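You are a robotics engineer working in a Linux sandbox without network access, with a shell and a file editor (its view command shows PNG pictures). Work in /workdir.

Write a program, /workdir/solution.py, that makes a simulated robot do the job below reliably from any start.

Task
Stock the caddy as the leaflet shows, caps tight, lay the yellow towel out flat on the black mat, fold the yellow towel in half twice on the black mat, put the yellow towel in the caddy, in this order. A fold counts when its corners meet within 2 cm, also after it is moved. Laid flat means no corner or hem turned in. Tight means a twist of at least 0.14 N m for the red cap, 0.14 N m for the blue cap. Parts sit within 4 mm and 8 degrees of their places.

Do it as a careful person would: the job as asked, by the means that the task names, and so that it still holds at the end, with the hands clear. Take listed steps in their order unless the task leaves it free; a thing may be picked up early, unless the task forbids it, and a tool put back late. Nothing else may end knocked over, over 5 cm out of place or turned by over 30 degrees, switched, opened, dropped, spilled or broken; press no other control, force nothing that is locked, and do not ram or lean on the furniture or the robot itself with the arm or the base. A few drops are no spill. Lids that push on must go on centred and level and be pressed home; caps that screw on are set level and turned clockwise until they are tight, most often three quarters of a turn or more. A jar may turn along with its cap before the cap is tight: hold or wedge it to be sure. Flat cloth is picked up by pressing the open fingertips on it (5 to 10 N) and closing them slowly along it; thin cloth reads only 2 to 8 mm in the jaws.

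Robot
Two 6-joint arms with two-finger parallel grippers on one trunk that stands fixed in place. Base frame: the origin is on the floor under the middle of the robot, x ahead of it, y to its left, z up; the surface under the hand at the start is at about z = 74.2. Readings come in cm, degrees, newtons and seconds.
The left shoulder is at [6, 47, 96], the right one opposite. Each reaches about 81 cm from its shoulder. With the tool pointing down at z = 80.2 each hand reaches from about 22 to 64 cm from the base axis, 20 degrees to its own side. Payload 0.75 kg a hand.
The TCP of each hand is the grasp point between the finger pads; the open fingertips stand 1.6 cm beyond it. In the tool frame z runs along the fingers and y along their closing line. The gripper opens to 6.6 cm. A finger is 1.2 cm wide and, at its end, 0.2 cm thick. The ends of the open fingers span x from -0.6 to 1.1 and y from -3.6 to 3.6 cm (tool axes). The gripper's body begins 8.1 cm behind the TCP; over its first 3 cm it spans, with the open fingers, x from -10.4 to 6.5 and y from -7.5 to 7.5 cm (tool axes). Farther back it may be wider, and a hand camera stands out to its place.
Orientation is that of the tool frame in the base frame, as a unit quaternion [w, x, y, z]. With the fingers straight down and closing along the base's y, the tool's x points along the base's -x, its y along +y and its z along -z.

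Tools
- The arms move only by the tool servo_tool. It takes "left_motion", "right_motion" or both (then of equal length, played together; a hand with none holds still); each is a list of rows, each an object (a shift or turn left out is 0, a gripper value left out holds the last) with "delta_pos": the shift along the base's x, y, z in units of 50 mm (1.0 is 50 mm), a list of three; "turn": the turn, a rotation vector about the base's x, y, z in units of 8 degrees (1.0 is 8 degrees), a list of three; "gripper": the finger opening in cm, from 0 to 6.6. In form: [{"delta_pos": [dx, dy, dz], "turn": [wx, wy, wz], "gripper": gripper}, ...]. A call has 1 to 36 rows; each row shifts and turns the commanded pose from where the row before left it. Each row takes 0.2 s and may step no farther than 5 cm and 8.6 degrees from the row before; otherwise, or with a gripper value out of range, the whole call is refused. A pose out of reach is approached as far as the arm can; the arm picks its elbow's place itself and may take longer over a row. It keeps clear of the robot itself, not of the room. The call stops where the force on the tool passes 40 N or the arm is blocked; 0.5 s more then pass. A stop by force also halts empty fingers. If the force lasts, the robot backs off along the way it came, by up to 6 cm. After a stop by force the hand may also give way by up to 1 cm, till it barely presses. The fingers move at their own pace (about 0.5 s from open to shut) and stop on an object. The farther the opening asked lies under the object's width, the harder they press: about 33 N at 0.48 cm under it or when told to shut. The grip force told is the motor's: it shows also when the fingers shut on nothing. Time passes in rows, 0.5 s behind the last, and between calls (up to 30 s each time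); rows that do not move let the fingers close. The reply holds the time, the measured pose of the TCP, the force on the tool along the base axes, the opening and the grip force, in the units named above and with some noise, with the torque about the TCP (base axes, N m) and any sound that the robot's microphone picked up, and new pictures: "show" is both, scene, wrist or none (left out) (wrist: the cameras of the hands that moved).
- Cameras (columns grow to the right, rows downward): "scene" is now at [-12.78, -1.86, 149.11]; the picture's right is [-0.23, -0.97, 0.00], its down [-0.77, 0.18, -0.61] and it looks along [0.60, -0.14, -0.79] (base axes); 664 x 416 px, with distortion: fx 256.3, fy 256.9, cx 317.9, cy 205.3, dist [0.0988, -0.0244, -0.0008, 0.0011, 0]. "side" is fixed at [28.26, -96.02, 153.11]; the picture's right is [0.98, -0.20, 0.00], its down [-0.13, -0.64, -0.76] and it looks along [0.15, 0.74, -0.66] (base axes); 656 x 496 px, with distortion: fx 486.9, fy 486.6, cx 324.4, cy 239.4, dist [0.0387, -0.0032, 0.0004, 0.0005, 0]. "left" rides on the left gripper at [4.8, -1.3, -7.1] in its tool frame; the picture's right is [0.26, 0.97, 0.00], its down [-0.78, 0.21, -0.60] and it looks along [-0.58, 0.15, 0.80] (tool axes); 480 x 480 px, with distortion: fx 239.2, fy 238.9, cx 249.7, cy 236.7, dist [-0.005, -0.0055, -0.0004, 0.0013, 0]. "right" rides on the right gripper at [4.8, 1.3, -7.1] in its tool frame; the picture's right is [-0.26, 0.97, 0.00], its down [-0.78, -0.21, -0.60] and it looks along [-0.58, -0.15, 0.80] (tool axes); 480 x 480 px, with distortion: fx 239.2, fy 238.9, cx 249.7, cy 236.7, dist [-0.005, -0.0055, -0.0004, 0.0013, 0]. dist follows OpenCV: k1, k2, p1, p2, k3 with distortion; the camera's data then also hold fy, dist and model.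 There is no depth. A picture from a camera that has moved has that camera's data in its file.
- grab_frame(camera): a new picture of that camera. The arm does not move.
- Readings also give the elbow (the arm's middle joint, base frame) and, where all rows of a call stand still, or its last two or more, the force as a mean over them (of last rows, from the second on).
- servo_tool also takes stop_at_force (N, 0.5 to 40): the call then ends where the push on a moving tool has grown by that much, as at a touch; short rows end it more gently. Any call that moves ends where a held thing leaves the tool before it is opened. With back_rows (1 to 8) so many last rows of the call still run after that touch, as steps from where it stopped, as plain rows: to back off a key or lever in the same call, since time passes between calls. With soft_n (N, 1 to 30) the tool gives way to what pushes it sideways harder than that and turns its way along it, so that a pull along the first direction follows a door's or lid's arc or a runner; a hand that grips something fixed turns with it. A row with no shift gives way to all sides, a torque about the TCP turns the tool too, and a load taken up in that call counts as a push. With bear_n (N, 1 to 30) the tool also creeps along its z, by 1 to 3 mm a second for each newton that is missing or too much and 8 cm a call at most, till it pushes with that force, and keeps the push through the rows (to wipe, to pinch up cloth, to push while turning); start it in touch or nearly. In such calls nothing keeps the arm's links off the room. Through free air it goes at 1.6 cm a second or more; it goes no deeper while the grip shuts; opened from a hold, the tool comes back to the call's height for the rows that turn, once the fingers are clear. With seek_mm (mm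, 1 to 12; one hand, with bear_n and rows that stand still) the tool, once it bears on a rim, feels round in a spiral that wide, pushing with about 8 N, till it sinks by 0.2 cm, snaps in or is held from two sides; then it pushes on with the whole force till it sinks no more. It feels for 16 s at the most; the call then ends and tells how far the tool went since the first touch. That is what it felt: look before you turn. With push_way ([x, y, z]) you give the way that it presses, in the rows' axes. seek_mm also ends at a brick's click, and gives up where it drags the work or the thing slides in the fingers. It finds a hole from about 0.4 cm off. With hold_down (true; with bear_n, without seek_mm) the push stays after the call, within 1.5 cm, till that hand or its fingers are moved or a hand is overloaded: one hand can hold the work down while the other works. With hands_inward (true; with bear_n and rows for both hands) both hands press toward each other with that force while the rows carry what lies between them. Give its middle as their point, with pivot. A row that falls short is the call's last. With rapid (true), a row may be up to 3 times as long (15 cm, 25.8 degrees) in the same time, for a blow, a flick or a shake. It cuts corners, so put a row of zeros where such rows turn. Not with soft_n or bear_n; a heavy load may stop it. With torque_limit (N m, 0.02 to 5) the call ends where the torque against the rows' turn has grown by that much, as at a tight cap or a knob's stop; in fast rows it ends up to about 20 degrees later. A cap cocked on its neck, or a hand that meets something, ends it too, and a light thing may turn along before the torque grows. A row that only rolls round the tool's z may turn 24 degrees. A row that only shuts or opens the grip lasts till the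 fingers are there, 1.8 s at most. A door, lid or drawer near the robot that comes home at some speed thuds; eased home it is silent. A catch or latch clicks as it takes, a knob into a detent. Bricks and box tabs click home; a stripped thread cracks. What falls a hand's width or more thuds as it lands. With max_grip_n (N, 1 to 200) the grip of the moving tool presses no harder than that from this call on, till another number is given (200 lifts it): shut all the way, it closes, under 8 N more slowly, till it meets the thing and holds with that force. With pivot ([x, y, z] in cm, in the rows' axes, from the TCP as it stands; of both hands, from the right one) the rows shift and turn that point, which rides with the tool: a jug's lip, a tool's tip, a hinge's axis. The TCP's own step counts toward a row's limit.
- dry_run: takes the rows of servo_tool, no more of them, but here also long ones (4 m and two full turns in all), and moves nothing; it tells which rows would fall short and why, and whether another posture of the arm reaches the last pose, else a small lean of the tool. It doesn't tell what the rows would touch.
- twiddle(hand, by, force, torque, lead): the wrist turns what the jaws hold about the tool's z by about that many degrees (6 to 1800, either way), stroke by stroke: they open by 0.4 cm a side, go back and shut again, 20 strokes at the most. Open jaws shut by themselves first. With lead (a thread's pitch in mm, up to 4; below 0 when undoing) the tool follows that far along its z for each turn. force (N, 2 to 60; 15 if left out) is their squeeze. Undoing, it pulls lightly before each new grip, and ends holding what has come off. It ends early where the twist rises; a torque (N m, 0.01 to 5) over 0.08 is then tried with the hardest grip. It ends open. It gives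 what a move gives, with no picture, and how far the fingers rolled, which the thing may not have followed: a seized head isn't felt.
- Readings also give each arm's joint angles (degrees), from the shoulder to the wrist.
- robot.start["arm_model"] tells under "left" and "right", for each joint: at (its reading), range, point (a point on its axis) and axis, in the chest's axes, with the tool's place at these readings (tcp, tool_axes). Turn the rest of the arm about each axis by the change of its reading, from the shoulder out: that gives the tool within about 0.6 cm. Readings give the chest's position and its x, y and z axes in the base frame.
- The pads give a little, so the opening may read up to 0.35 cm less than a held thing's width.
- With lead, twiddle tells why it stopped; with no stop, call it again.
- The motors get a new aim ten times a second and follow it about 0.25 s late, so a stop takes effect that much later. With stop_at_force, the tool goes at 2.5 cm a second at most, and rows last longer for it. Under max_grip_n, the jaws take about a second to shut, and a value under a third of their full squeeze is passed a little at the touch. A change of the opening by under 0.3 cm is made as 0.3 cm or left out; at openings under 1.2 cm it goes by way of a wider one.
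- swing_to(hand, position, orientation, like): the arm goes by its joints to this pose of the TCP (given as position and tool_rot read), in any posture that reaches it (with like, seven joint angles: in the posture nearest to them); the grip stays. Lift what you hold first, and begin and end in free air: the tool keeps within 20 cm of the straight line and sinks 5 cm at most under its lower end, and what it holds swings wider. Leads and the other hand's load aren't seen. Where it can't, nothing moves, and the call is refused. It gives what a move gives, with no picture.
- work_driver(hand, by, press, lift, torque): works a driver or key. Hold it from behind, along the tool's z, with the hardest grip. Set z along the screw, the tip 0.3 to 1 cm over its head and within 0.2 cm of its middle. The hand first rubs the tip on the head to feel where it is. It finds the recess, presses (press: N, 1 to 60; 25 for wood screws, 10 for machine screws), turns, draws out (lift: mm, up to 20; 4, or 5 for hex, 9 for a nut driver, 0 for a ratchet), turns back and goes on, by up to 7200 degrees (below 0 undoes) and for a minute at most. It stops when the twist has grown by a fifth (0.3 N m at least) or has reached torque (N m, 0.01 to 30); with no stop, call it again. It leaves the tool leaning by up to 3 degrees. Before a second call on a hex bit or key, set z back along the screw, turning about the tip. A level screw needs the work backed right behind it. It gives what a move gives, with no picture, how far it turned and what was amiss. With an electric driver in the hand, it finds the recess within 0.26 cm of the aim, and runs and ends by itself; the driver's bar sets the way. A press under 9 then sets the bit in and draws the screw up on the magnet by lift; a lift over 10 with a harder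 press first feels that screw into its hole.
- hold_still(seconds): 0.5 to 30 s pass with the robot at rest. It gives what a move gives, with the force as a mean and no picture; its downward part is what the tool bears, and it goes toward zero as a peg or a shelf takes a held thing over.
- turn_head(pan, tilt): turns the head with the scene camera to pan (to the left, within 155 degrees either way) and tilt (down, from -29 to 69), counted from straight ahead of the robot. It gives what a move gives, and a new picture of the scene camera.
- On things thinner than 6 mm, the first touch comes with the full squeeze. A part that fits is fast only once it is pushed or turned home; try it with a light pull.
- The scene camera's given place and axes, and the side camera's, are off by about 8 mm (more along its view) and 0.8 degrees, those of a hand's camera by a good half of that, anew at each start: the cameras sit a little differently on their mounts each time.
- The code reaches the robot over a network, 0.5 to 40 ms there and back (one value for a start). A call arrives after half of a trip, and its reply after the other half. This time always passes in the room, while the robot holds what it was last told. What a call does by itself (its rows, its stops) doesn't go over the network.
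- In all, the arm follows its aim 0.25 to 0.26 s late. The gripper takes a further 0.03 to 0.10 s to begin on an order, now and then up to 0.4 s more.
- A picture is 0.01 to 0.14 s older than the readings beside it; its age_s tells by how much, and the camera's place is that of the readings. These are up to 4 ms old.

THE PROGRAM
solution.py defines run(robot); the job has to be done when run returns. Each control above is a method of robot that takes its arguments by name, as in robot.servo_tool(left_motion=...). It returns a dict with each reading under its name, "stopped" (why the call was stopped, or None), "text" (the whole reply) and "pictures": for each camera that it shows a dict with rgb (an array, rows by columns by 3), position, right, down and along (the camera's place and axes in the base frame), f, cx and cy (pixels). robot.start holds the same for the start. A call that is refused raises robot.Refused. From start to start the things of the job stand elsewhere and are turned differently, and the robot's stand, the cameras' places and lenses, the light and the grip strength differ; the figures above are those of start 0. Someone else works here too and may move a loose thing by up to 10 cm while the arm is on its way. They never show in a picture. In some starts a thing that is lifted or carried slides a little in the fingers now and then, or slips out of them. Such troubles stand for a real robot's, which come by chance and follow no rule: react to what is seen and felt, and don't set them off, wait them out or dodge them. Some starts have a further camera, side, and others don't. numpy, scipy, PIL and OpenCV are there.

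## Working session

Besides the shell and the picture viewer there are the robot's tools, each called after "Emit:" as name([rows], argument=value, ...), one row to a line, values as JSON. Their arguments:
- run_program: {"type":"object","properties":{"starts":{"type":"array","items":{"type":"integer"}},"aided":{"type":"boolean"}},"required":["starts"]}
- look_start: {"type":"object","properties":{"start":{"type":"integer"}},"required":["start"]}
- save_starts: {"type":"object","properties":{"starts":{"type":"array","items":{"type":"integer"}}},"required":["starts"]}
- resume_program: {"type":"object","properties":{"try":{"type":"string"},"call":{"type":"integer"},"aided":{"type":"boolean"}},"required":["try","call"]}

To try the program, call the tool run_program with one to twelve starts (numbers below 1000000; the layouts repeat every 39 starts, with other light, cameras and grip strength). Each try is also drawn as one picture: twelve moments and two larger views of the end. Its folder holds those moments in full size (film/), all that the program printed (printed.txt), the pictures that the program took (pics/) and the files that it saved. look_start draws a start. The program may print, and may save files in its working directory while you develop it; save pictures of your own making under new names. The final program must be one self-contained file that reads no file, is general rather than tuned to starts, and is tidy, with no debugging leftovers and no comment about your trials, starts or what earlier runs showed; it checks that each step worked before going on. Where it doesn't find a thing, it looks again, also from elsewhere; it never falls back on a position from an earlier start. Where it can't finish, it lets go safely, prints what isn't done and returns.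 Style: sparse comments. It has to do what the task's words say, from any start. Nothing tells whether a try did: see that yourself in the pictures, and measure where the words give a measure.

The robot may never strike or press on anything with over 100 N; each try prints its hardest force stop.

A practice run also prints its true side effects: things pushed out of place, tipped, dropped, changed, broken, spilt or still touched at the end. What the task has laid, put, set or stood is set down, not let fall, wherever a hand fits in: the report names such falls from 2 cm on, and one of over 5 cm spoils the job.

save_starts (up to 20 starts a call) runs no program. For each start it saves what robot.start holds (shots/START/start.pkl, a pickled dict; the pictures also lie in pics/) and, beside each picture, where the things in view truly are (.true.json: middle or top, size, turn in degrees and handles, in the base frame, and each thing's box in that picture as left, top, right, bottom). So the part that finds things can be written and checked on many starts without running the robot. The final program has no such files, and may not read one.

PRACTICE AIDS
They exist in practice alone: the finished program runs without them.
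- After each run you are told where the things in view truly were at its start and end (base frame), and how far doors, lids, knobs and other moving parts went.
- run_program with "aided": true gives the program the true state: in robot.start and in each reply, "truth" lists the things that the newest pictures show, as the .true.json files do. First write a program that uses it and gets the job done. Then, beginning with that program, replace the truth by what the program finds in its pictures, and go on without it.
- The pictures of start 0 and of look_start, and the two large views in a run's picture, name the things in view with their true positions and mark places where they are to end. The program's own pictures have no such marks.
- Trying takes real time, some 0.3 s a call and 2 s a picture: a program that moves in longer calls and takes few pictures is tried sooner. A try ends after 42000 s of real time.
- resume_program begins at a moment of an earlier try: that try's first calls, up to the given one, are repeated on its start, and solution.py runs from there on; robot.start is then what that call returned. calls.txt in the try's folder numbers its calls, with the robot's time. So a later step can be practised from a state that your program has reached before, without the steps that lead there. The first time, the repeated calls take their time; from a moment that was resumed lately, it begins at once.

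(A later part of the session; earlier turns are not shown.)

```bash
cd /workdir; wc -l src/*.py; cat src/50_cloth.py
```

```text
  132 src/10_base.py
  308 src/20_vision.py
  241 src/30_rig.py
  317 src/40_parts.py
  746 src/50_cloth.py
   29 src/90_main.py
 1773 total
# ---------------------------------------------------------------- the towel

TOWEL = 32.0
CLOTH = MAT_TOP + 0.2
NIPPED, CLOSEST = 0.06, 23.0
BAY_SIZE = 21.6
PINCH_FORCE, SLIDE_FORCE = 7, 3
TABLETOP = Chart((16, -72), (76, 58), 0.25)


class Shape:
    """The towel's outline, seen from above."""

    def __init__(self, chart, contour):
        self.cell = chart.cell
        self.rim = np.column_stack([chart.low + contour[:, 0, ::-1] * chart.cell, np.full(len(contour), CLOTH)])
        self.inside = chart.xy[cv2.drawContours(np.zeros(chart.xy.shape[:2], np.uint8), [contour], 0, 1, -1) > 0]
        self.area, self.middle = len(self.inside) * chart.cell ** 2, at_height(self.inside.mean(0), CLOTH)

    def around(self, point, radius=3.5):
        """The bearing into the cloth from a point of its rim, and the angle that it fills there."""
        near = self.inside[np.linalg.norm(self.inside - point[:2], axis=1) < radius]
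        return bearing(near.mean(0) - point[:2]), 360 * len(near) * self.cell ** 2 / (math.pi * radius ** 2)

    def closest(self, point):
        return at_height(self.inside[np.linalg.norm(self.inside - point[:2], axis=1).argmin()], CLOTH)

    def entry(self, point, way):
        """Where the line through `point` along the bearing `way` enters the cloth."""
        offsets = self.rim - point
        aside = abs(offsets @ heading(way + 90))
        depths = offsets[aside < aside.min() + 0.6] @ heading(way)
        return point + np.median(depths[depths < depths.min() + 1.5]) * heading(way)

    def squared(self, point, way, back=3.0):
        """Where the two edges cross that meet near `point`; a corner itself may be curled."""
        for side in (1, -1, 1):
            along, across = way + 45 * side, way - 45 * side
            point = point + (self.entry(point + back * heading(across), along) - point) @ heading(along) * heading(along)
        return point

    def straddled(self, tip, way, width):
        """The middle of the deepest line across a tip on which the cloth is narrower than `width`."""
        along, across = np.array([heading(way)[:2], heading(way + 90)[:2]]) @ (self.inside - tip[:2]).T
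        for depth in np.arange(4.0, 1.6, -0.1):
            band = across[along < depth]
            if np.ptp(band) < width:
                break
        return tip + depth * heading(way) + (band.min() + band.max()) / 2 * heading(way + 90)

    def tip(self, way, near=None, within=4.0):
        """The point of the rim that lies farthest back against the bearing `way`."""
        depth = self.rim @ heading(way)
        if near is not None:
            depth = depth + 3 * np.maximum(np.linalg.norm(self.rim - near, axis=1) - within, 0)
        return self.rim[depth.argmin()]

    def corners(self):
        """Near right, far right, far left and near left, and the bearing of the sides that run ahead."""
        ahead = wrap(cv2.minAreaRect(self.rim[:, :2].astype(np.float32))[2], 90)
        return [self.tip(ahead + 45 + 90 * k) for k in range(4)], ahead

    def stray(self, corners):
        """How far the rim strays from the quadrilateral."""
        polygon = np.array(corners, np.float32)[:, :2].copy()
        return max(abs(cv2.pointPolygonTest(polygon, (float(x), float(y)), True)) for x, y, _ in self.rim)


def spot_towel(view, chart=TABLETOP, z=CLOTH):
    hue = chart.lay(view, view.share["yellow"], z) > 0.5
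    if hue.sum() * chart.cell ** 2 < 3:
        return None
    paint = chart.lay(view, view.field["yellow"], z)
    mask = (hue & (paint > 0.3 * np.median(paint[hue]))).astype(np.uint8)
    return Shape(chart, max(cv2.findContours(mask, cv2.RETR_EXTERNAL, cv2.CHAIN_APPROX_NONE)[0], key=cv2.contourArea))


def top_corner(view, tip, way):
    """The topmost of the corners that lie at `tip`: the thin shadows of its edges fence it in."""
    middle, z = tip + 5 * heading(way), CLOTH + 0.3
    chart = Chart(middle - 8, middle + 8, 0.05)
    light, paint = np.log(chart.lay(view, view.rgb[..., :2].sum(2), z) + 8), chart.lay(view, view.field["yellow"], z)
    free, disc = paint > 0.3 * np.percentile(paint, 85), cv2.getStructuringElement(cv2.MORPH_ELLIPSE, (11, 11))
    for axis, (blur_x, blur_y), size in ((0, (4, 1), (11, 1)), (1, (1, 4), (1, 11))):
        smooth = cv2.GaussianBlur(light, (0, 0), blur_x, sigmaY=blur_y)
        free &= (cv2.morphologyEx(smooth, cv2.MORPH_BLACKHAT, np.ones(size)) < 0.035) & (abs(np.gradient(smooth, axis=axis)) < 0.04)
    patches = cv2.connectedComponents(cv2.erode(free.astype(np.uint8), disc))[1]
    seeds = patches[(chart.distance(tip + 9 * heading(way)) < 2.5) & (patches > 0)]
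    if not seeds.size:
        raise Failure("the towel's corners are not in sight")
    top = chart.xy[cv2.dilate((patches == np.bincount(seeds).argmax()).astype(np.uint8), disc) > 0]
    return at_height(top[(top @ heading(way)[:2]).argmin()], CLOTH)


class Hold:
    """A pinch at a point of the rim: at a "tip", a "square" corner or an "edge". `way` leads from there into the cloth.

    The inner finger stands `depth` in along the bearing `into`; the outer one pushes the rim up against it."""

    def __init__(self, point, way, kind="tip", into=None, depth=2.8, aside=0.0, yaw=None, lean=6, step=0.125):
        self.point, self.way, self.kind, self.lean = point, way, kind, lean
        self.into = way if into is None else into
        self.yaw = self.into + 90 if yaw is None else yaw
        self.grip, self.opening, self.step = depth * heading(self.into) + aside, depth + 0.9, step

    def deepen(self):
        self.grip, self.opening, self.step = self.grip + 0.6 * heading(self.into), self.opening + 0.8, self.step + 0.12

    def dip(self, opening):
        """The tilt that has the outer finger on the mat while the inner one stands on the layers."""
        return min(math.degrees(self.step / opening), 12)

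    def middle(self):
        return self.point + self.grip - self.opening / 2 * heading(self.into)

    def standing(self, arm):
        return arm.standing(self.middle() - 0.2 * UP, self.yaw, self.lean, self.into, self.dip(self.opening))

    def pose(self, arm):
        pose = self.standing(arm)[0]
        if pose is None:
            raise Failure(f"the {arm.name} hand can't reach the towel")
        return pose

    def find(self, view, within=3.5):
        shape = spot_towel(view, Chart(self.point - within - 6, self.point + within + 6, 0.1))
        if shape is None:
            raise Failure("the towel is not where it was")
        point = shape.entry(self.point, self.way) if self.kind == "edge" else shape.tip(self.way, self.point, within)
        if self.kind == "square":
            point = min(shape.squared(point, self.way), point, key=lambda one: span(one, point) > 2)
        if self.kind == "stack":
            self.grip = shape.straddled(point, self.way, self.opening - 0.2) - 0.6 * heading(self.way) - point
        if span(point, self.point) > within + 2:
            raise Failure("the towel is not where it was")
        note("find", self.kind, point, point - self.point, wrap(shape.around(point)[0] - self.way), shape.around(point)[1], self.grip)  #dbg
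        self.point = point


class Tuck(Hold):
    """A pinch that closes across the way into the cloth, and gathers all layers into a ridge.

    At a "stack" of corners both fingers stand on the mat; a "heap" is taken wherever the fingers come down."""

    def __init__(self, point, way, kind, depth, opening, lean=6):
        super().__init__(point, way, kind, way + 90, yaw=way, lean=lean, step=0.0)
        self.grip, self.opening = depth * heading(way), opening

    def deepen(self):
        self.grip, self.opening = self.grip + 0.5 * heading(self.way), min(self.opening + 0.8, WIDE_OPEN)

    def middle(self):
        return self.point + self.grip

    def find(self, view, within=3.5):
        if self.kind != "heap":
            super().find(view, within)


class Stroke(namedtuple("Stroke", "corner way distance")):
    """One finger holds the cloth `distance` behind a corner; the other wipes the corner out along the bearing `way`."""

    def pose(self, arm):
        point = self.corner - self.distance * heading(self.way) - 0.2 * UP
        pose, cost = arm.standing(point, self.way - 90 * arm.side, into=self.way, dip=1.5)
        return pose if cost < 45 and arm.joints(pose.shifted(4 * heading(self.way)))[2] > 40 else None


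def fingertips(arm):
    return arm.pose.at(TIP)


class Folder:
    def __init__(self, rig, mat):
        self.rig, self.mat = rig, mat
        self.near = mat.p[0] - MAT_SIZE[0] / 2
        self.held, self.slants, self.tried = {}, {}, []
        self.layered, self.bay = False, None

    def holding(self, arm, point, turn):
        return arm.facing(point, 0, turn, TIP, self.slants.get(arm, 0 * UP))

    def survey(self):
        shape = self.rig.search(spot_towel, "towel")
        report("survey", shape)  #dbg
        return shape

    def glance(self):
        shape = spot_towel(self.rig.overview())
        if shape is None:
            raise Failure("the towel is not in sight")
        report("glance", shape)  #dbg
        return shape

    def sweep(self, ways, dips, width, force, steps):
        """Bears down and takes the jaws to `width`, while the finger on the side that `ways` points to stands still."""
        rig, left = self.rig, steps
        while left > 0:
            rows = {}
            for arm, way in ways.items():
                side = arm.pose.R[:, 1] * np.sign(arm.pose.R[:, 1] @ heading(way))
                roll = np.cross(side, UP) * np.clip(dips[arm] - math.degrees(side[2]), -8, 8) / steps
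                side = at_height(side, 0)
                widths = np.linspace(arm.width, max(width, 1.3), left + 1).tolist() + [0.0] * (width == 0)
                shift, out = side * (arm.width - width) / 2, heading(arm.outward(arm.read.p))
                slack = at_height(arm.read.p - arm.aim.p + 0.15 * unit(shift) + 0.4 * out * np.clip(2 * unit(shift) @ out, -1, 1), 0)
                rows[arm] = [{"delta_pos": (slack / 5).tolist()}, {"delta_pos": [0, 0, 0]}] + [
                    {"delta_pos": (side * (before - after) / 10).tolist(), "turn": (roll / 8 * (after > 0)).tolist(), "gripper": after}
                    for before, after in zip(widths, widths[1:])] + [{"gripper": width}]
                arm.aim = arm.aim.nudged(np.r_[slack + shift, left * roll])
            was = {arm: fingertips(arm) + arm.width / 2 * heading(way) for arm, way in ways.items()}  #dbg
            reply = rig.play(rows, bear_n=force, push_way=DOWN, max_grip_n=200)
            note("sweep", *(arm.width for arm in ways), "anchor slid", *(fingertips(arm) + arm.width / 2 * heading(way) - was[arm] for arm, way in ways.items()), (reply["stopped"] or "")[:60])  #dbg
            cut_short = reply["stopped"] and "limit" not in reply["stopped"]
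            left = left - 1 if cut_short and any(abs(arm.width - width) > 0.9 for arm in ways) else 0

    def gather(self, arms):
        for _ in range(3):
            if self.rig.jaws(arms, 0, 0, bear_n=PINCH_FORCE, push_way=DOWN, max_grip_n=200)["stopped"] is None:
                return

    def touch(self, goals, force):
        self.rig.steer({arm: goal.raised(3) for arm, goal in goals.items()}, step=2.0)
        self.rig.descend(goals, 1.4, 0.5)
        self.rig.press(goals, force, 4)
        note("pressed", *(arm.pose.to(goal)[:3] for arm, goal in goals.items()), *(fingertips(arm) for arm in goals))  #dbg

    def pinch(self, holds):
        rig, missing = self.rig, dict(holds)
        self.slants = {arm: slant for arm, slant in self.slants.items() if arm in self.held}
        for _ in range(3):
            rig.travel({arm: hold.pose(arm).raised(7) for arm, hold in missing.items()}, 88, grip=WIDE_OPEN)
            for arm, hold in missing.items():
                hold.find(rig.look(arm))
            rig.play({arm: [{"gripper": hold.opening}] for arm, hold in missing.items()})
            self.touch({arm: hold.pose(arm) for arm, hold in missing.items()}, PINCH_FORCE)
            grips = {arm: hold.grip + at_height(fingertips(arm) - hold.middle(), 0) for arm, hold in missing.items()}
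            if any(isinstance(hold, Tuck) for hold in missing.values()):
                self.gather(missing)
            else:
                self.sweep({arm: hold.into for arm, hold in missing.items()}, {arm: hold.dip(2.0) for arm, hold in missing.items()}, 0, PINCH_FORCE - 1, 3)
            was = [LOG[-1]["reply"][arm.name + "_finger_force"] for arm in missing]  #dbg
            rig.jaws(missing, 0, 0, max_grip_n=40)
            note("squeeze", *was, *(LOG[-1]["reply"][arm.name + "_finger_force"] for arm in missing))  #dbg
            for arm in missing: snap(rig, arm, "shut")  #dbg
            lifted = {arm: [arm.pose.raised(3)] for arm in missing}
            for _ in range(2):
                with suppress(Failure):
                    rig.move(lifted, step=0.8)
                    break
            for arm, hold in list(missing.items()):
                note("grip", grips[arm], arm.width, LOG[-1]["reply"][arm.name + "_finger_force"])  #dbg
                if 2 * NIPPED < arm.width < 1.4:
                    missing.pop(arm).grip = grips[arm]
                    self.held[arm] = fingertips(arm), wrap(bearing(arm.pose.R[:, 1]) - 90 - arm.outward(hold.point))
                else:
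                    hold.deepen()
            if not missing:
                return
        raise Failure("the towel doesn't come into the fingers")

    def iron(self, strokes):
        goals = {arm: stroke.pose(arm) for arm, stroke in strokes.items()}
        self.rig.travel({arm: goal.raised(5) for arm, goal in goals.items()}, 82, grip=0)
        self.touch(goals, 2)
        for arm in goals: snap(self.rig, arm, "anchored")  #dbg
        self.sweep({arm: stroke.way + 180 for arm, stroke in strokes.items()}, dict.fromkeys(goals, -1.5), WIDE_OPEN, 2, 7)
        for arm in goals: snap(self.rig, arm, "swept")  #dbg
        self.rig.move({arm: [arm.pose.raised(7)] for arm in goals}, step=2.0)
        for arm in goals: snap(self.rig, arm, "ironed")  #dbg

    def lead(self, ways, step=3.0):
        """Leads the fingertips that hold the towel along straight legs, given as (point, yaw)."""
        paths = {arm: [] for arm in ways}
        for stops in zip(*ways.values()):
            excess = sum(heading(arm.outward(point)) * max(norm(point - arm.shoulder) - FULL_REACH, 0)
                         for arm, (point, _) in zip(ways, stops))
            stops = [(point - excess, yaw) for point, yaw in stops]
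            turns = {arm: self.held[arm][1] if yaw is None else np.clip(wrap(yaw - arm.outward(point)), -150, 150)
                     for arm, (point, yaw) in zip(ways, stops)}
            count = max(1, *(math.ceil(max(norm(point - self.held[arm][0]) / step, abs(turns[arm] - self.held[arm][1]) / 40))
< truncated lines 290-510 >
...              arm = min(able, key=lambda one: span(corner, one.shoulder))
                self.iron({arm: stroke})
                self.rig.park(arm)

    def state(self):
        shape = self.survey()
        corners, ahead = shape.corners()
        sides = vec(*(span(corners[k - 1], corners[k]) for k in range(4)))
        note("state", shape.area, ahead, sides, shape.stray(corners), self.on_mat(corners), clock(), *(corner[:2] for corner in corners))  #dbg
        return shape, corners, ahead, sides

    def flatten(self):
        """Gives the corners and the bearing of the towel, once it lies flat on the mat."""
        lays, y = 0, np.clip(-8, self.mat.p[1] - 3, self.mat.p[1] + 3)
        for rounds_left in range(OPT["rounds"], -1, -1):
            try:
                shape, corners, ahead, sides = self.state()
                if CLOSEST + 2 < max(sides[::2]) < TOWEL - 2 < min(sides[1::2]) and shape.stray(corners) < 2.5:
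                    self.unhem(corners, ahead, sides)
                    shape, corners, ahead, sides = self.state()
                far = near = 0
                opened = min(sides) > TOWEL - 6 and shape.area > 0.92 * TOWEL ** 2 and shape.stray(corners) < 3
                if opened:
                    far, near = self.tidy(corners, ahead)
                    shape, corners, ahead, sides = self.state()
                smooth = min(sides) > TOWEL - 2 and shape.stray(corners) < 1.6 and shape.area > 1.03 * TOWEL ** 2
                note("judged", opened, smooth, far, near)  #dbg
                if opened and clock() > OPT["late"]: smooth, far, near = True, 0, 0; note("LATE")  #dbg
                if opened and smooth and max(far, near) < 1 and self.on_mat(corners) and abs(ahead) < 12:
                    return corners, ahead
                if not rounds_left:
                    break
                if clock() > OPT["late"] + 150: break  #dbg
                holds = self.hems(corners, ahead, (-90, 90))
                reached = all(hold.standing(arm)[1] < 60 for arm, hold in holds.items())
                lays += 1
                if sides[0] < CLOSEST + 1 or shape.area < 0.7 * TOWEL ** 2 or not reached or lays > (7 if opened else 3):
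                    lays = 0
                    self.spread(shape)
                elif near > 1.2 or (max(far, near) > 1 and self.on_mat(corners)) or sides[0] < TOWEL - 3:
                    self.pinch({arm: Hold(hold.point, hold.way, yaw=hold.way - 90 * arm.side, depth=2.4) for arm, hold in holds.items()})
                    self.lay_away(shape.middle)
                else:
                    self.pinch(holds)
                    self.lay_out(shape.middle, y)
            except Failure as failure:
                note("FAIL", failure)  #dbg
                self.drop()
        raise Failure("the towel doesn't come to lie flat")

    def folded(self, sizes):
        """Gives the corners and the bearing of the towel, if it lies on the mat as a rectangle of these sides."""
        shape, corners, ahead, sides = self.state()
        if abs(sides - np.tile(sizes, 2)).max() > 4.5 or shape.stray(corners) > 3.2 or not self.on_mat(corners):
            raise Failure("the fold is not even")
        return corners, ahead

    def drape(self, holds, angle, line):
        """Hangs the towel and turns it by `angle`, draws its lower half onto the mat with the hem at `line`,
        and brings the held edge back onto that hem. So the held corners need not turn over."""
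        middle, turn, ways, marks = sum(hold.point for hold in holds.values()) / 2, rot(0, 0, angle), {}, {}
        for arm, hold in holds.items():
            was, ahead = heading(hold.into), heading(hold.into + angle)
            depth = hold.grip @ was
            length, offset = TOWEL + 1.4 - depth, hold.point + hold.grip - depth * was - middle
            start, end = middle + 14 * was, line - 7 * ahead
            legs = [(-7, length + 3)] * 3 + [(-6, length - 0.5), (3, length - 3), (11, length - 6.5), (22, 16.5),
                                             (20, 12), (15, 12), (7.5, 6)]
            ways[arm] = [(middle + offset + 6 * was + 14 * UP, hold.yaw)]
            ways[arm] += [(start + (end - start) * k + rot(0, 0, k * angle) @ offset + (length + 3) * UP, hold.yaw + k * angle)
                          for k in (0, 0.25, 0.5, 0.75)]
            ways[arm] += [(line + turn @ offset + by * ahead + height * UP, hold.yaw + angle) for by, height in legs]
            marks[arm] = Hold(line + vec(0.8, -2.6, 0) + turn @ (hold.point - middle), hold.way + angle, "square")
        self.lead({arm: stops[:8] for arm, stops in ways.items()}, 3.0)
        snap(self.rig, None, "hang")  #dbg
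        self.lead({arm: stops[8:13] for arm, stops in ways.items()}, 2.0)
        snap(self.rig, None, "drawn")  #dbg
        self.lead({arm: stops[13:] for arm, stops in ways.items()}, 2.0)
        snap(self.rig, None, "over")  #dbg
        for arm, mark in marks.items():
            mark.find(self.rig.look(arm), 4.5)
        one, other = (mark.point for mark in marks.values())
        first, second = (hold.point for hold in holds.values())
        turn = rot(0, 0, bearing(one - other) - bearing(first - second))
        ends = {arm: (one + other) / 2 + turn @ (hold.point + hold.grip - 0.3 * heading(hold.into) - middle) for arm, hold in holds.items()}
        note("ends", *ends.values())  #dbg
        self.lead({arm: [(at_height(end, CLOTH + 2.2), ways[arm][-1][1])] for arm, end in ends.items()}, 1.5)
        self.release(*holds, at=ends, rise=0.9, lift=5.0)
        return marks.values()

    def fold_once(self, corners, ahead):
        """Leaves a strip that runs ahead, with the corners on its right."""
        holds = self.hems(corners, ahead, (-90, -90))
        self.pinch(holds)
        self.layered = True
        line = vec(max(self.near + 20, 46.5), min(self.mat.p[1] + 4.3, -17), CLOTH)
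        near, far = self.drape(holds, 90 - ahead, line)
        self.rig.park(self.rig.left)
        self.iron({self.rig.right: Stroke(far.point - vec(0.8, 0, 0), -75, 4.2)})
        self.iron({self.rig.right: Stroke(near.point + vec(0.8, 0, 0), -105, 4.2)})

    def take_corners(self, arm, hold):
        """Lifts the two corners that lie on each other in one pinch, and gives the place where they lay."""
        for _ in range(3):
            self.pinch({arm: hold})
            start = at_height(self.held[arm][0], CLOTH)
            self.lead({arm: [(start + 5 * heading(hold.way) + 6.5 * UP, None)]}, 2.0)
            view, chart = self.rig.look(arm), Chart(start - 3, start + 3, 0.1)
            left_behind = chart.lay(view, view.share["yellow"], CLOTH)[chart.distance(start - 0.8 * heading(hold.way)) < 1.8].mean()
            note("@peeled", left_behind, start, towel())  #dbg
            if "own_corners" in TRUTH.get("yellow towel", {}): left_behind = 1.0 * any(span(c, start) < 8 and c[2] < CLOTH + 1.5 for c in TRUTH["yellow towel"]["own_corners"])  #dbg
            if left_behind < 0.25:
                return start
            self.lead({arm: [(start + 2 * UP, None)]}, 2.0)
            self.release(arm, at={arm: start}, rise=0.9, lift=5.0)
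            self.iron({arm: Stroke(hold.point + 1.5 * heading(hold.into + 90), hold.into + 190, 4.6)})
            hold.deepen()
        raise Failure("the lower corner doesn't come into the fingers")

    def sight(self, corner, way):
        """Of the corners that lie on each other near `corner`: the topmost, and the corner of their outline."""
        arm, stack = self.rig.right, Hold(corner, way, "square", yaw=way, depth=2.0)
        self.rig.travel({arm: stack.pose(arm).raised(7)}, 82, grip=WIDE_OPEN)
        view = self.rig.look(arm)
        stack.find(view, 5)
        top = top_corner(view, stack.point, way)
        note("@sight", "right", top, stack.point, towel())  #dbg
        return top, stack.point

    def pat(self, points, yaw):
        arm = self.rig.right
        goals = [arm.standing(point + 0.4 * UP, yaw, 0)[0] for point in points]
        self.rig.travel({arm: goals[0].raised(5)}, 84, grip=0)
        for goal in goals:
            self.touch({arm: goal}, 8)
            self.rig.press([arm], 8, 4)
            self.rig.move({arm: [arm.pose.raised(4)]}, step=2.0)
            snap(self.rig, arm, "patted")  #dbg

    def crease(self, start, way, inward):
        """Presses half a towel's length of a fold, from `start` along the bearing `way`. A crease keeps the layers in register."""
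        rig, arm, along = self.rig, self.rig.right, heading(way)
        middle = start + TOWEL / 4 * along
        yaw = arm.outward(middle) + wrap(inward - arm.outward(middle), 180)
        rig.travel({arm: arm.facing(middle + 9 * UP, 0, yaw - arm.outward(middle), TIP)}, 84, grip=WIDE_OPEN)
        shape = spot_towel(rig.look(arm), Chart(middle - 14, middle + 14, 0.1), CLOTH + 0.5)
        if shape is None:
            raise Failure("the towel is not where it was")
        for by in (-3.3, 3.3, 0):
            one, other = (shape.entry(middle + (by + aside) * along, inward) for aside in (-3, 3))
            point = at_height((one + other) / 2 + 0.2 * heading(inward), CLOTH + 0.2)
            goal, cost = arm.standing(point, yaw + np.clip(wrap(bearing(other - one) - way), -8, 8), 0)
            if cost < 35:
                rig.steer({arm: goal.raised(3)}, step=3.0)
                rig.descend({arm: goal}, 1.6, 0.5)
                rig.press([arm], 12, 7)
                note("creased", point, fingertips(arm) - point, cost)  #dbg
                if not by: snap(rig, arm, "crease")  #dbg
                rig.move({arm: [arm.pose.raised(3.2)]}, step=3.0)

    def slide(self, tip, goal, way):
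        """Draws the top half with the fingertips, so that its corners go from `tip` to `goal`; the fold rolls along."""
        rig, arm = self.rig, self.rig.right
        pose = arm.standing(tip + 4 * heading(way) + 0.3 * UP, way - 90, 0)[0]
        rig.travel({arm: pose.raised(5)}, 80, grip=0)
        self.touch({arm: pose}, SLIDE_FORCE)
        end = fingertips(arm) + goal - tip
        for _ in range(5):
            shift = at_height(end - fingertips(arm), 0)
            if norm(shift) < 0.2:
                break
            count = 1 + math.ceil(norm(shift) / 0.7)
            arm.aim = arm.aim.shifted(shift)
            rig.play({arm: [{"delta_pos": (shift / count / 5).tolist()}] * count}, bear_n=SLIDE_FORCE, push_way=DOWN)
            note("slid", shift, end - fingertips(arm), arm.aim.p - arm.read.p)  #dbg
        rig.command({arm: [Pose(arm.read.p, arm.aim.R), Pose(arm.read.p + 6 * UP, arm.aim.R)]}, step=2.0)

    def fold_again(self, corners, ahead):
        """Takes the near end of the strip over onto the far one. The hands work close together, so they lean apart."""
        rig, (left, right) = self.rig, self.rig.arms
        along, across, middle = heading(ahead), heading(ahead + 90), np.mean(corners, 0)
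        for by in (TOWEL / 2, 0):
            self.crease(corners[3] + by * along, ahead, ahead - 90)
        snap(rig, right, "creased")  #dbg
        pair = Hold(corners[0], ahead + 45, "square", ahead, 3.3, 2.6 * across, ahead + 90, step=0.25)
        spine = Hold(corners[3], ahead - 45, "tip", ahead, 2.4, -1.0 * across, ahead - 90, 33, 0.25)
        start = self.take_corners(right, pair)
        self.slants[right] = 34 * across
        self.lead({right: [(start + 3 * UP, ahead + 90)]})
        rig.steer({right: self.holding(right, *self.held[right])})
        snap(self.rig, right, "leant")  #dbg
        self.pinch({left: spine})
        self.slants[left] = -self.slants[right]
        apart, draw = max((spine.point + spine.grip - start) @ across - 1, 10.0), (max(self.near + 5, 33) - middle[0]) * along
        mark, start = Hold(corners[1] + draw, ahead + 135, "square"), start + ((middle + draw - start) @ along) * along

        def over(point):
            return {left: [(point + apart * across, ahead - 90)], right: [(point, ahead + 90)]}

        for by, height in ((-10.5, 10.5), (-5, 12), (1, 12), (TOWEL / 2 - 6.5, 5.5)):
            self.lead(over(start + by * along + height * UP), 2.0)
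        mark.find(rig.look(right))
        end = mark.point + (pair.grip @ across - 0.2) * across - (pair.grip @ along - 0.4) * along
        note("@end", mark.point, pair.grip, end, apart, towel())  #dbg
        self.lead(over(end + 3.5 * UP), 1.5)
        self.release(left, rise=1.6, lift=5.0)
        self.guide({left: fingertips(left) + vec(0, 10, 4)})
        rig.park(left)
        self.slants = {}
        self.lead({right: [(end + 3 * UP, ahead + 90)]}, 1.5)
        self.release(right, at={right: end}, rise=1.3, lift=5.0)
        self.sight(mark.point, mark.way)  #dbg
        self.iron({right: Stroke(mark.point + 0.8 * across, ahead - 20, 4.6)})
        goal = mark.point - 0.6 * along
        for slides_left in (2, 1, 0):
            top, outer = self.sight(goal, mark.way)
            if span(top, goal) < 0.8 or not slides_left:
                break
            self.slide(top, goal, mark.way)

    def stow(self, corners, ahead, bay):
        """Carries the towel by its closed corner, and draws it along a diagonal of the bay as it lays it down."""
        arm, way, slope = self.rig.right, ahead - 45, bay.R @ heading(-45)
        self.crease(corners[3], ahead - 90, ahead)
        self.crease(corners[3], ahead, ahead - 90)
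        self.sight(corners[1], ahead + 135)  #dbg
        self.pinch({arm: Tuck(corners[3], way, "stack", 2.4, WIDE_OPEN, 0)})
        start, yaw, self.bay = at_height(self.held[arm][0], CLOTH), bearing(-slope), bay
        self.lead({arm: [(start + 3 * heading(way) + 8 * UP, None), (start + 10 * heading(way) + 27 * UP, None)]}, 2.0)
        self.lead({arm: [(bay.p - 13 * slope + 27 * UP, yaw)] * 3}, 2.0)
        snap(self.rig, None, "hang")  #dbg
        legs = [(bay.p + by * slope + height * UP, yaw) for by, height in
                ((-11.5, 23), (-8.5, 20.5), (-7.5, 17), (-2, 14.5), (3, 10.5), (7.5, 5.5), (9.8, 2.5))]
        self.lead({arm: legs[:3]}, 1.5); snap(self.rig, None, "rim"); legs = legs[3:]  #dbg
        self.lead({arm: legs}, 1.5)
        self.release(arm, rise=0.7, opening=5.0)
        self.sight(at_height(bay.p - 11 * slope, CLOTH), yaw - 180)  #dbg
        self.pat([bay.p + by * slope for by in (6.5, 2, -3)], yaw)
        top, outer = self.sight(at_height(bay.p - 11 * slope, CLOTH), yaw - 180)
        self.rig.travel({arm: arm.facing(bay.p - 2 * slope, 0, 30 * arm.side, vec(2, 0, 20))}, 88, grip=WIDE_OPEN); snap(self.rig, arm, "bay")  #dbg
        shape = self.rig.search(lambda view: spot_towel(view, z=CADDY_TOP), "towel")
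        reach = abs(bay.local(shape.rim)[:, :2]).max()
        note("@stowed", shape.area, bay.local(shape.middle), reach, towel())  #dbg
        if reach > BAY_SIZE / 2 + 1.5 or not 0.12 < shape.area / TOWEL ** 2 < 0.31:
            raise Failure("the towel doesn't lie folded in the caddy")
```

```bash
cd /workdir; cat src/90_main.py; cat dev/e26_.py; cat dev/foot.py; cat dev/res.sh; cat dev/build.sh
```

```text
# ---------------------------------------------------------------- the job

def fold_and_stow(folder, stocker):
    for tries_left in range(OPT["tries"])[::-1]:
        try:
            folder.fold_once(*folder.flatten())
            folder.fold_again(*folder.folded((TOWEL / 2, TOWEL)))
            folder.stow(*folder.folded((TOWEL / 2, TOWEL / 2)), stocker.bay())
            return
        except Failure as failure:
            note("FAIL", failure)  #dbg
            folder.drop()
            if not tries_left:
                raise


def run(robot):
    rig, undone = Rig(robot), ["stocking the caddy", "laying out, folding and stowing the towel"]
    try:
        mat = rig.calibrate()
        stocker = Stocker(rig, mat)
        stocker.stock()
        undone.pop(0)
        fold_and_stow(Folder(rig, mat), stocker)
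        print("Done.")
    except (Failure, robot.Refused) as failure:
        print(f"Not done: {', '.join(undone)} ({failure}).")
    with suppress(Failure, robot.Refused):
        rig.park(*rig.arms)
ORDER = [1, 2, 3, 0]
def show(tag):
    c = np.array(TRUTH['yellow towel']['own_corners'])[ORDER]; u, v = heading(-45), heading(45); d = c - c[0]
    sp = max(span(a, b) for a in c for b in c); s3 = max(norm(a - b) for a in c for b in c)
    print(len(LOG) - 1, tag, '%.1f %.1f' % (sp, s3), 'L1', _fmt(c[0][:2]), 'u', _fmt(d @ u), 'v', _fmt(d @ v), 'z', _fmt(c[:, 2] - 74))
def see(rig, tag):
    snap(rig, rig.right, tag); show(tag)
def creep(rig, arm, shift, force):
    end = fingertips(arm) + shift
    for _ in range(5):
        shift = at_height(end - fingertips(arm), 0)
        if norm(shift) < 0.2: break
        count = 1 + math.ceil(norm(shift) / 0.7); arm.aim = arm.aim.shifted(shift)
        rig.play({arm: [{"delta_pos": (shift / count / 5).tolist()}] * count}, bear_n=force, push_way=DOWN)
    arm.aim = Pose(arm.aim.p, arm.aim.R)
def vpinch(f, corner, way, gap, push, start=-0.5, aside=0.0):
    rig, arm = f.rig, f.rig.right
    hold = Tuck(corner, way, "square", start, gap, 0); f.slants = {}
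    rig.travel({arm: hold.pose(arm).raised(7)}, 84, grip=WIDE_OPEN)
    hold.find(rig.look(arm)); show("look"); hold.point = hold.point + aside * heading(way - 90)
    rig.jaws([arm], gap); f.touch({arm: hold.pose(arm)}, 3)
    if push: creep(rig, arm, push * heading(way), 3); see(rig, "pushed")
    f.gather([arm]); was = LOG[-1]["reply"]["right_finger_force"]
    rig.jaws([arm], 0, 0, max_grip_n=22); print("grip", arm.width, was, LOG[-1]["reply"]["right_finger_force"], fingertips(arm)); see(rig, "shut")
    at = fingertips(arm); arm.aim = Pose(arm.read.p, arm.aim.R)
    rig.move({arm: [arm.pose.raised(3)]}, step=0.8)
    f.held[arm] = fingertips(arm), wrap(bearing(arm.pose.R[:, 1]) - 90 - arm.outward(at))
    return at_height(at, CLOTH)
def carry(f, start, way, bay, length=21.0, rise=0.7, opening=2.2):
    rig, arm, slope = f.rig, f.rig.right, bay.R @ heading(-45); yaw = bearing(-slope)
    f.lead({arm: [(start + 3 * heading(way) + 7 * UP, None)]}, 2.0); see(rig, "peeled")
    f.lead({arm: [(start + 9 * heading(way) + (length + 6) * UP, None)]}, 2.0)
    f.lead({arm: [(bay.p - 11 * slope + (length + 6) * UP, yaw)] + [(bay.p - 11 * slope + (length + 2) * UP, yaw)] * 2}, 2.0); see(rig, "hang")
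    f.lead({arm: [(bay.p + by * slope + height * UP, yaw) for by, height in ((-10, length), (-3.5, length - 3), (2.5, length - 8), (7.5, 7), (9.5, 2.5))]}, 1.5)
    f.release(arm, rise=rise, opening=opening); show("freed")
    rig.travel({arm: arm.facing(bay.p + 3 * slope, 0, 30 * arm.side, vec(2, 0, 20))}, 88, grip=WIDE_OPEN); see(rig, "bay")
BAY = upright(vec(38.2, -44.5, CADDY_FLOOR))
def tips():
    c = np.array(TRUTH['yellow towel']['own_corners'])[ORDER]; u = c @ heading(-45); v = c @ heading(45)
    return u.max(), u.min(), (v.max() + v.min()) / 2
def vp(f, gap, over=0.6, shut=True):
    """truth-guided V-push; over = how far the innermost tip is pushed"""
    rig, arm, way = f.rig, f.rig.right, 135; hi, lo, v = tips()
    hold = Tuck(at_height(hi * heading(-45) + v * heading(45), CLOTH), way, "heap", -0.5, gap, 0); f.slants = {}
    rig.travel({arm: hold.pose(arm).raised(4)}, 80, grip=gap); f.touch({arm: hold.pose(arm)}, 3)
    creep(rig, arm, (0.5 + hi - lo + gap / 2 - 0.8 + over) * heading(way), 3); see(rig, "pushed")
    if not shut:
        rig.command({arm: [Pose(arm.read.p, arm.aim.R), Pose(arm.read.p + 6 * UP, arm.aim.R)]}, step=2.0); see(rig, "up"); return
    f.gather([arm]); rig.jaws([arm], 0, 0, max_grip_n=22); print("grip", arm.width, LOG[-1]["reply"]["right_finger_force"], fingertips(arm)); see(rig, "shut")
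    at = fingertips(arm); arm.aim = Pose(arm.read.p, arm.aim.R)
    f.held[arm] = at, wrap(bearing(arm.pose.R[:, 1]) - 90 - arm.outward(at))
    return at_height(at, CLOTH)


# ---- development harness
import pickle, traceback, time as _time
LOG, TRUTH, NOTES = [], {}, []
np.set_printoptions(suppress=True, precision=2, linewidth=200)
def _fmt(a):
    if isinstance(a, (float, np.floating)): return '%.2f' % a
    if isinstance(a, np.ndarray) and a.ndim == 1: return '[' + ' '.join('%.2f' % x for x in a) + ']'
    return str(a).replace('\n', ' ')
def note(*a):
    NOTES.append('%d %s' % (len(LOG) - 1, ' '.join(map(_fmt, a))))
    if ECHO: print(NOTES[-1])
ECHO = False
def truth(name, key):
    return np.array(TRUTH[name][key], float) if name in TRUTH and key in TRUTH[name] else np.full(3, np.nan)
def _tn(part): return part.colour + (' cap' if part.kind == 'cap' else ' sample bottle')
def foot_of(part): return truth(_tn(part), 'centre') - part.height / 2 * UP
def well_of(part): return at_height(truth('black mat', 'top') + vec(7.97, -36.5 + (5.79 if part.colour == 'red' else -5.79), 0), CADDY_TOP)
def yaws(part): return 'yaw cap %s bottle %s tilt %s' % (truth(part.colour + ' cap', 'yaw'), truth(part.colour + ' sample bottle', 'yaw'), truth(part.colour + ' cap', 'tilt'))
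OPT = {"rounds": 9, "tries": 1, "late": 650, "order": 1, "again": 800}
def choose(rig): OPT["order"] = 1 - 2 * (int(abs(rig.scene_error[0]) * 1e4) % 2); note("OPT", OPT)
def clock(): return max(e['reply'].get('clock', 0) for e in LOG[-12:])
def towel():
    t = TRUTH.get('yellow towel', {})
    return 'open %s top %s own %s' % (t.get('lies_open'), t.get('top_z'), str(t.get('own_corners')).replace(' ', ''))
def report(tag, shape): note('@' + tag, shape.area, towel())
def snap(rig, arm, tag):
    rig.picture(arm.name if arm else 'scene')
    if not arm:
        try: rig.picture('side')
        except Exception: pass
    note('@' + tag, arm.name if arm else '', towel())
class _Tap:
    def __init__(self, robot):
        self._r, self.Refused, self.start = robot, robot.Refused, robot.start
        self._keep('start', {}, robot.start)
    def _keep(self, name, args, reply):
        r = dict(reply); r['pictures'] = {c: {k: v for k, v in p.items() if k != 'rgb'} for c, p in reply.get('pictures', {}).items()}
        LOG.append({'call': name, 'args': args, 'reply': r, 'real': _time.time()})
        for t in reply.get('truth') or []: TRUTH[t['name']] = t
    def __getattr__(self, name):
        def call(**args):
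            reply = getattr(self._r, name)(**args); self._keep(name, args, reply); return reply
        return call
_run = run
def run(robot):
    try:
        _run(_Tap(robot))
    except Exception:
        note('EXC', traceback.format_exc()); print(traceback.format_exc()[-330:])
    finally:
        if not ECHO:
            pickle.dump(LOG, open('log.pkl', 'wb')); open('notes.txt', 'w').write('\n'.join(NOTES) + '\n')
#!/bin/bash
# dev/res.sh CALRUN exp.py : dev build for resume_program; exp.py defines go(rig, mat, folder)
cd /workdir
python3 - "$1" <<'PY' > /tmp/res_head.py
import sys,pickle,os
exec(open('/workdir/dev/lib.py').read())
import io,contextlib
with contextlib.redirect_stdout(io.StringIO()): r=Replay(sys.argv[1])
d=pickle.load(open(r.dir+'/cal.pkl','rb'))
print('CAL_RUN=%r'%sys.argv[1])
print('CAL=%r'%pickle.dumps(d,0))
print('''
def run(robot):
    d=pickle.loads(CAL); rig=Rig(robot); mat=Pose(*d['mat']); rig.scene_error,rig.scene_cast=d['scene']
    for a in rig.arms: a.offsets,m,a.cast=d[a.name]; a.mount=Pose(*m)
    pickle.dump(d,open('cal.pkl','wb'))
    go(rig,mat,Folder(rig,mat))
''')
PY
cat /tmp/res_head.py $2 > /tmp/res_main.py
dev/build.sh /tmp/res_main.py
#!/bin/bash
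# dev/build.sh [main file] -> dev build;  dev/build.sh final -> clean build
cd /workdir
if [ "$1" = final ]; then cat src/[1-9]*.py | grep -v '#dbg' > solution.py
else cat src/[1-8]*.py ${1:-src/90_main.py} dev/foot.py > solution.py; fi
python3 -c "import ast;ast.parse(open('solution.py').read())" && wc -l solution.py
```

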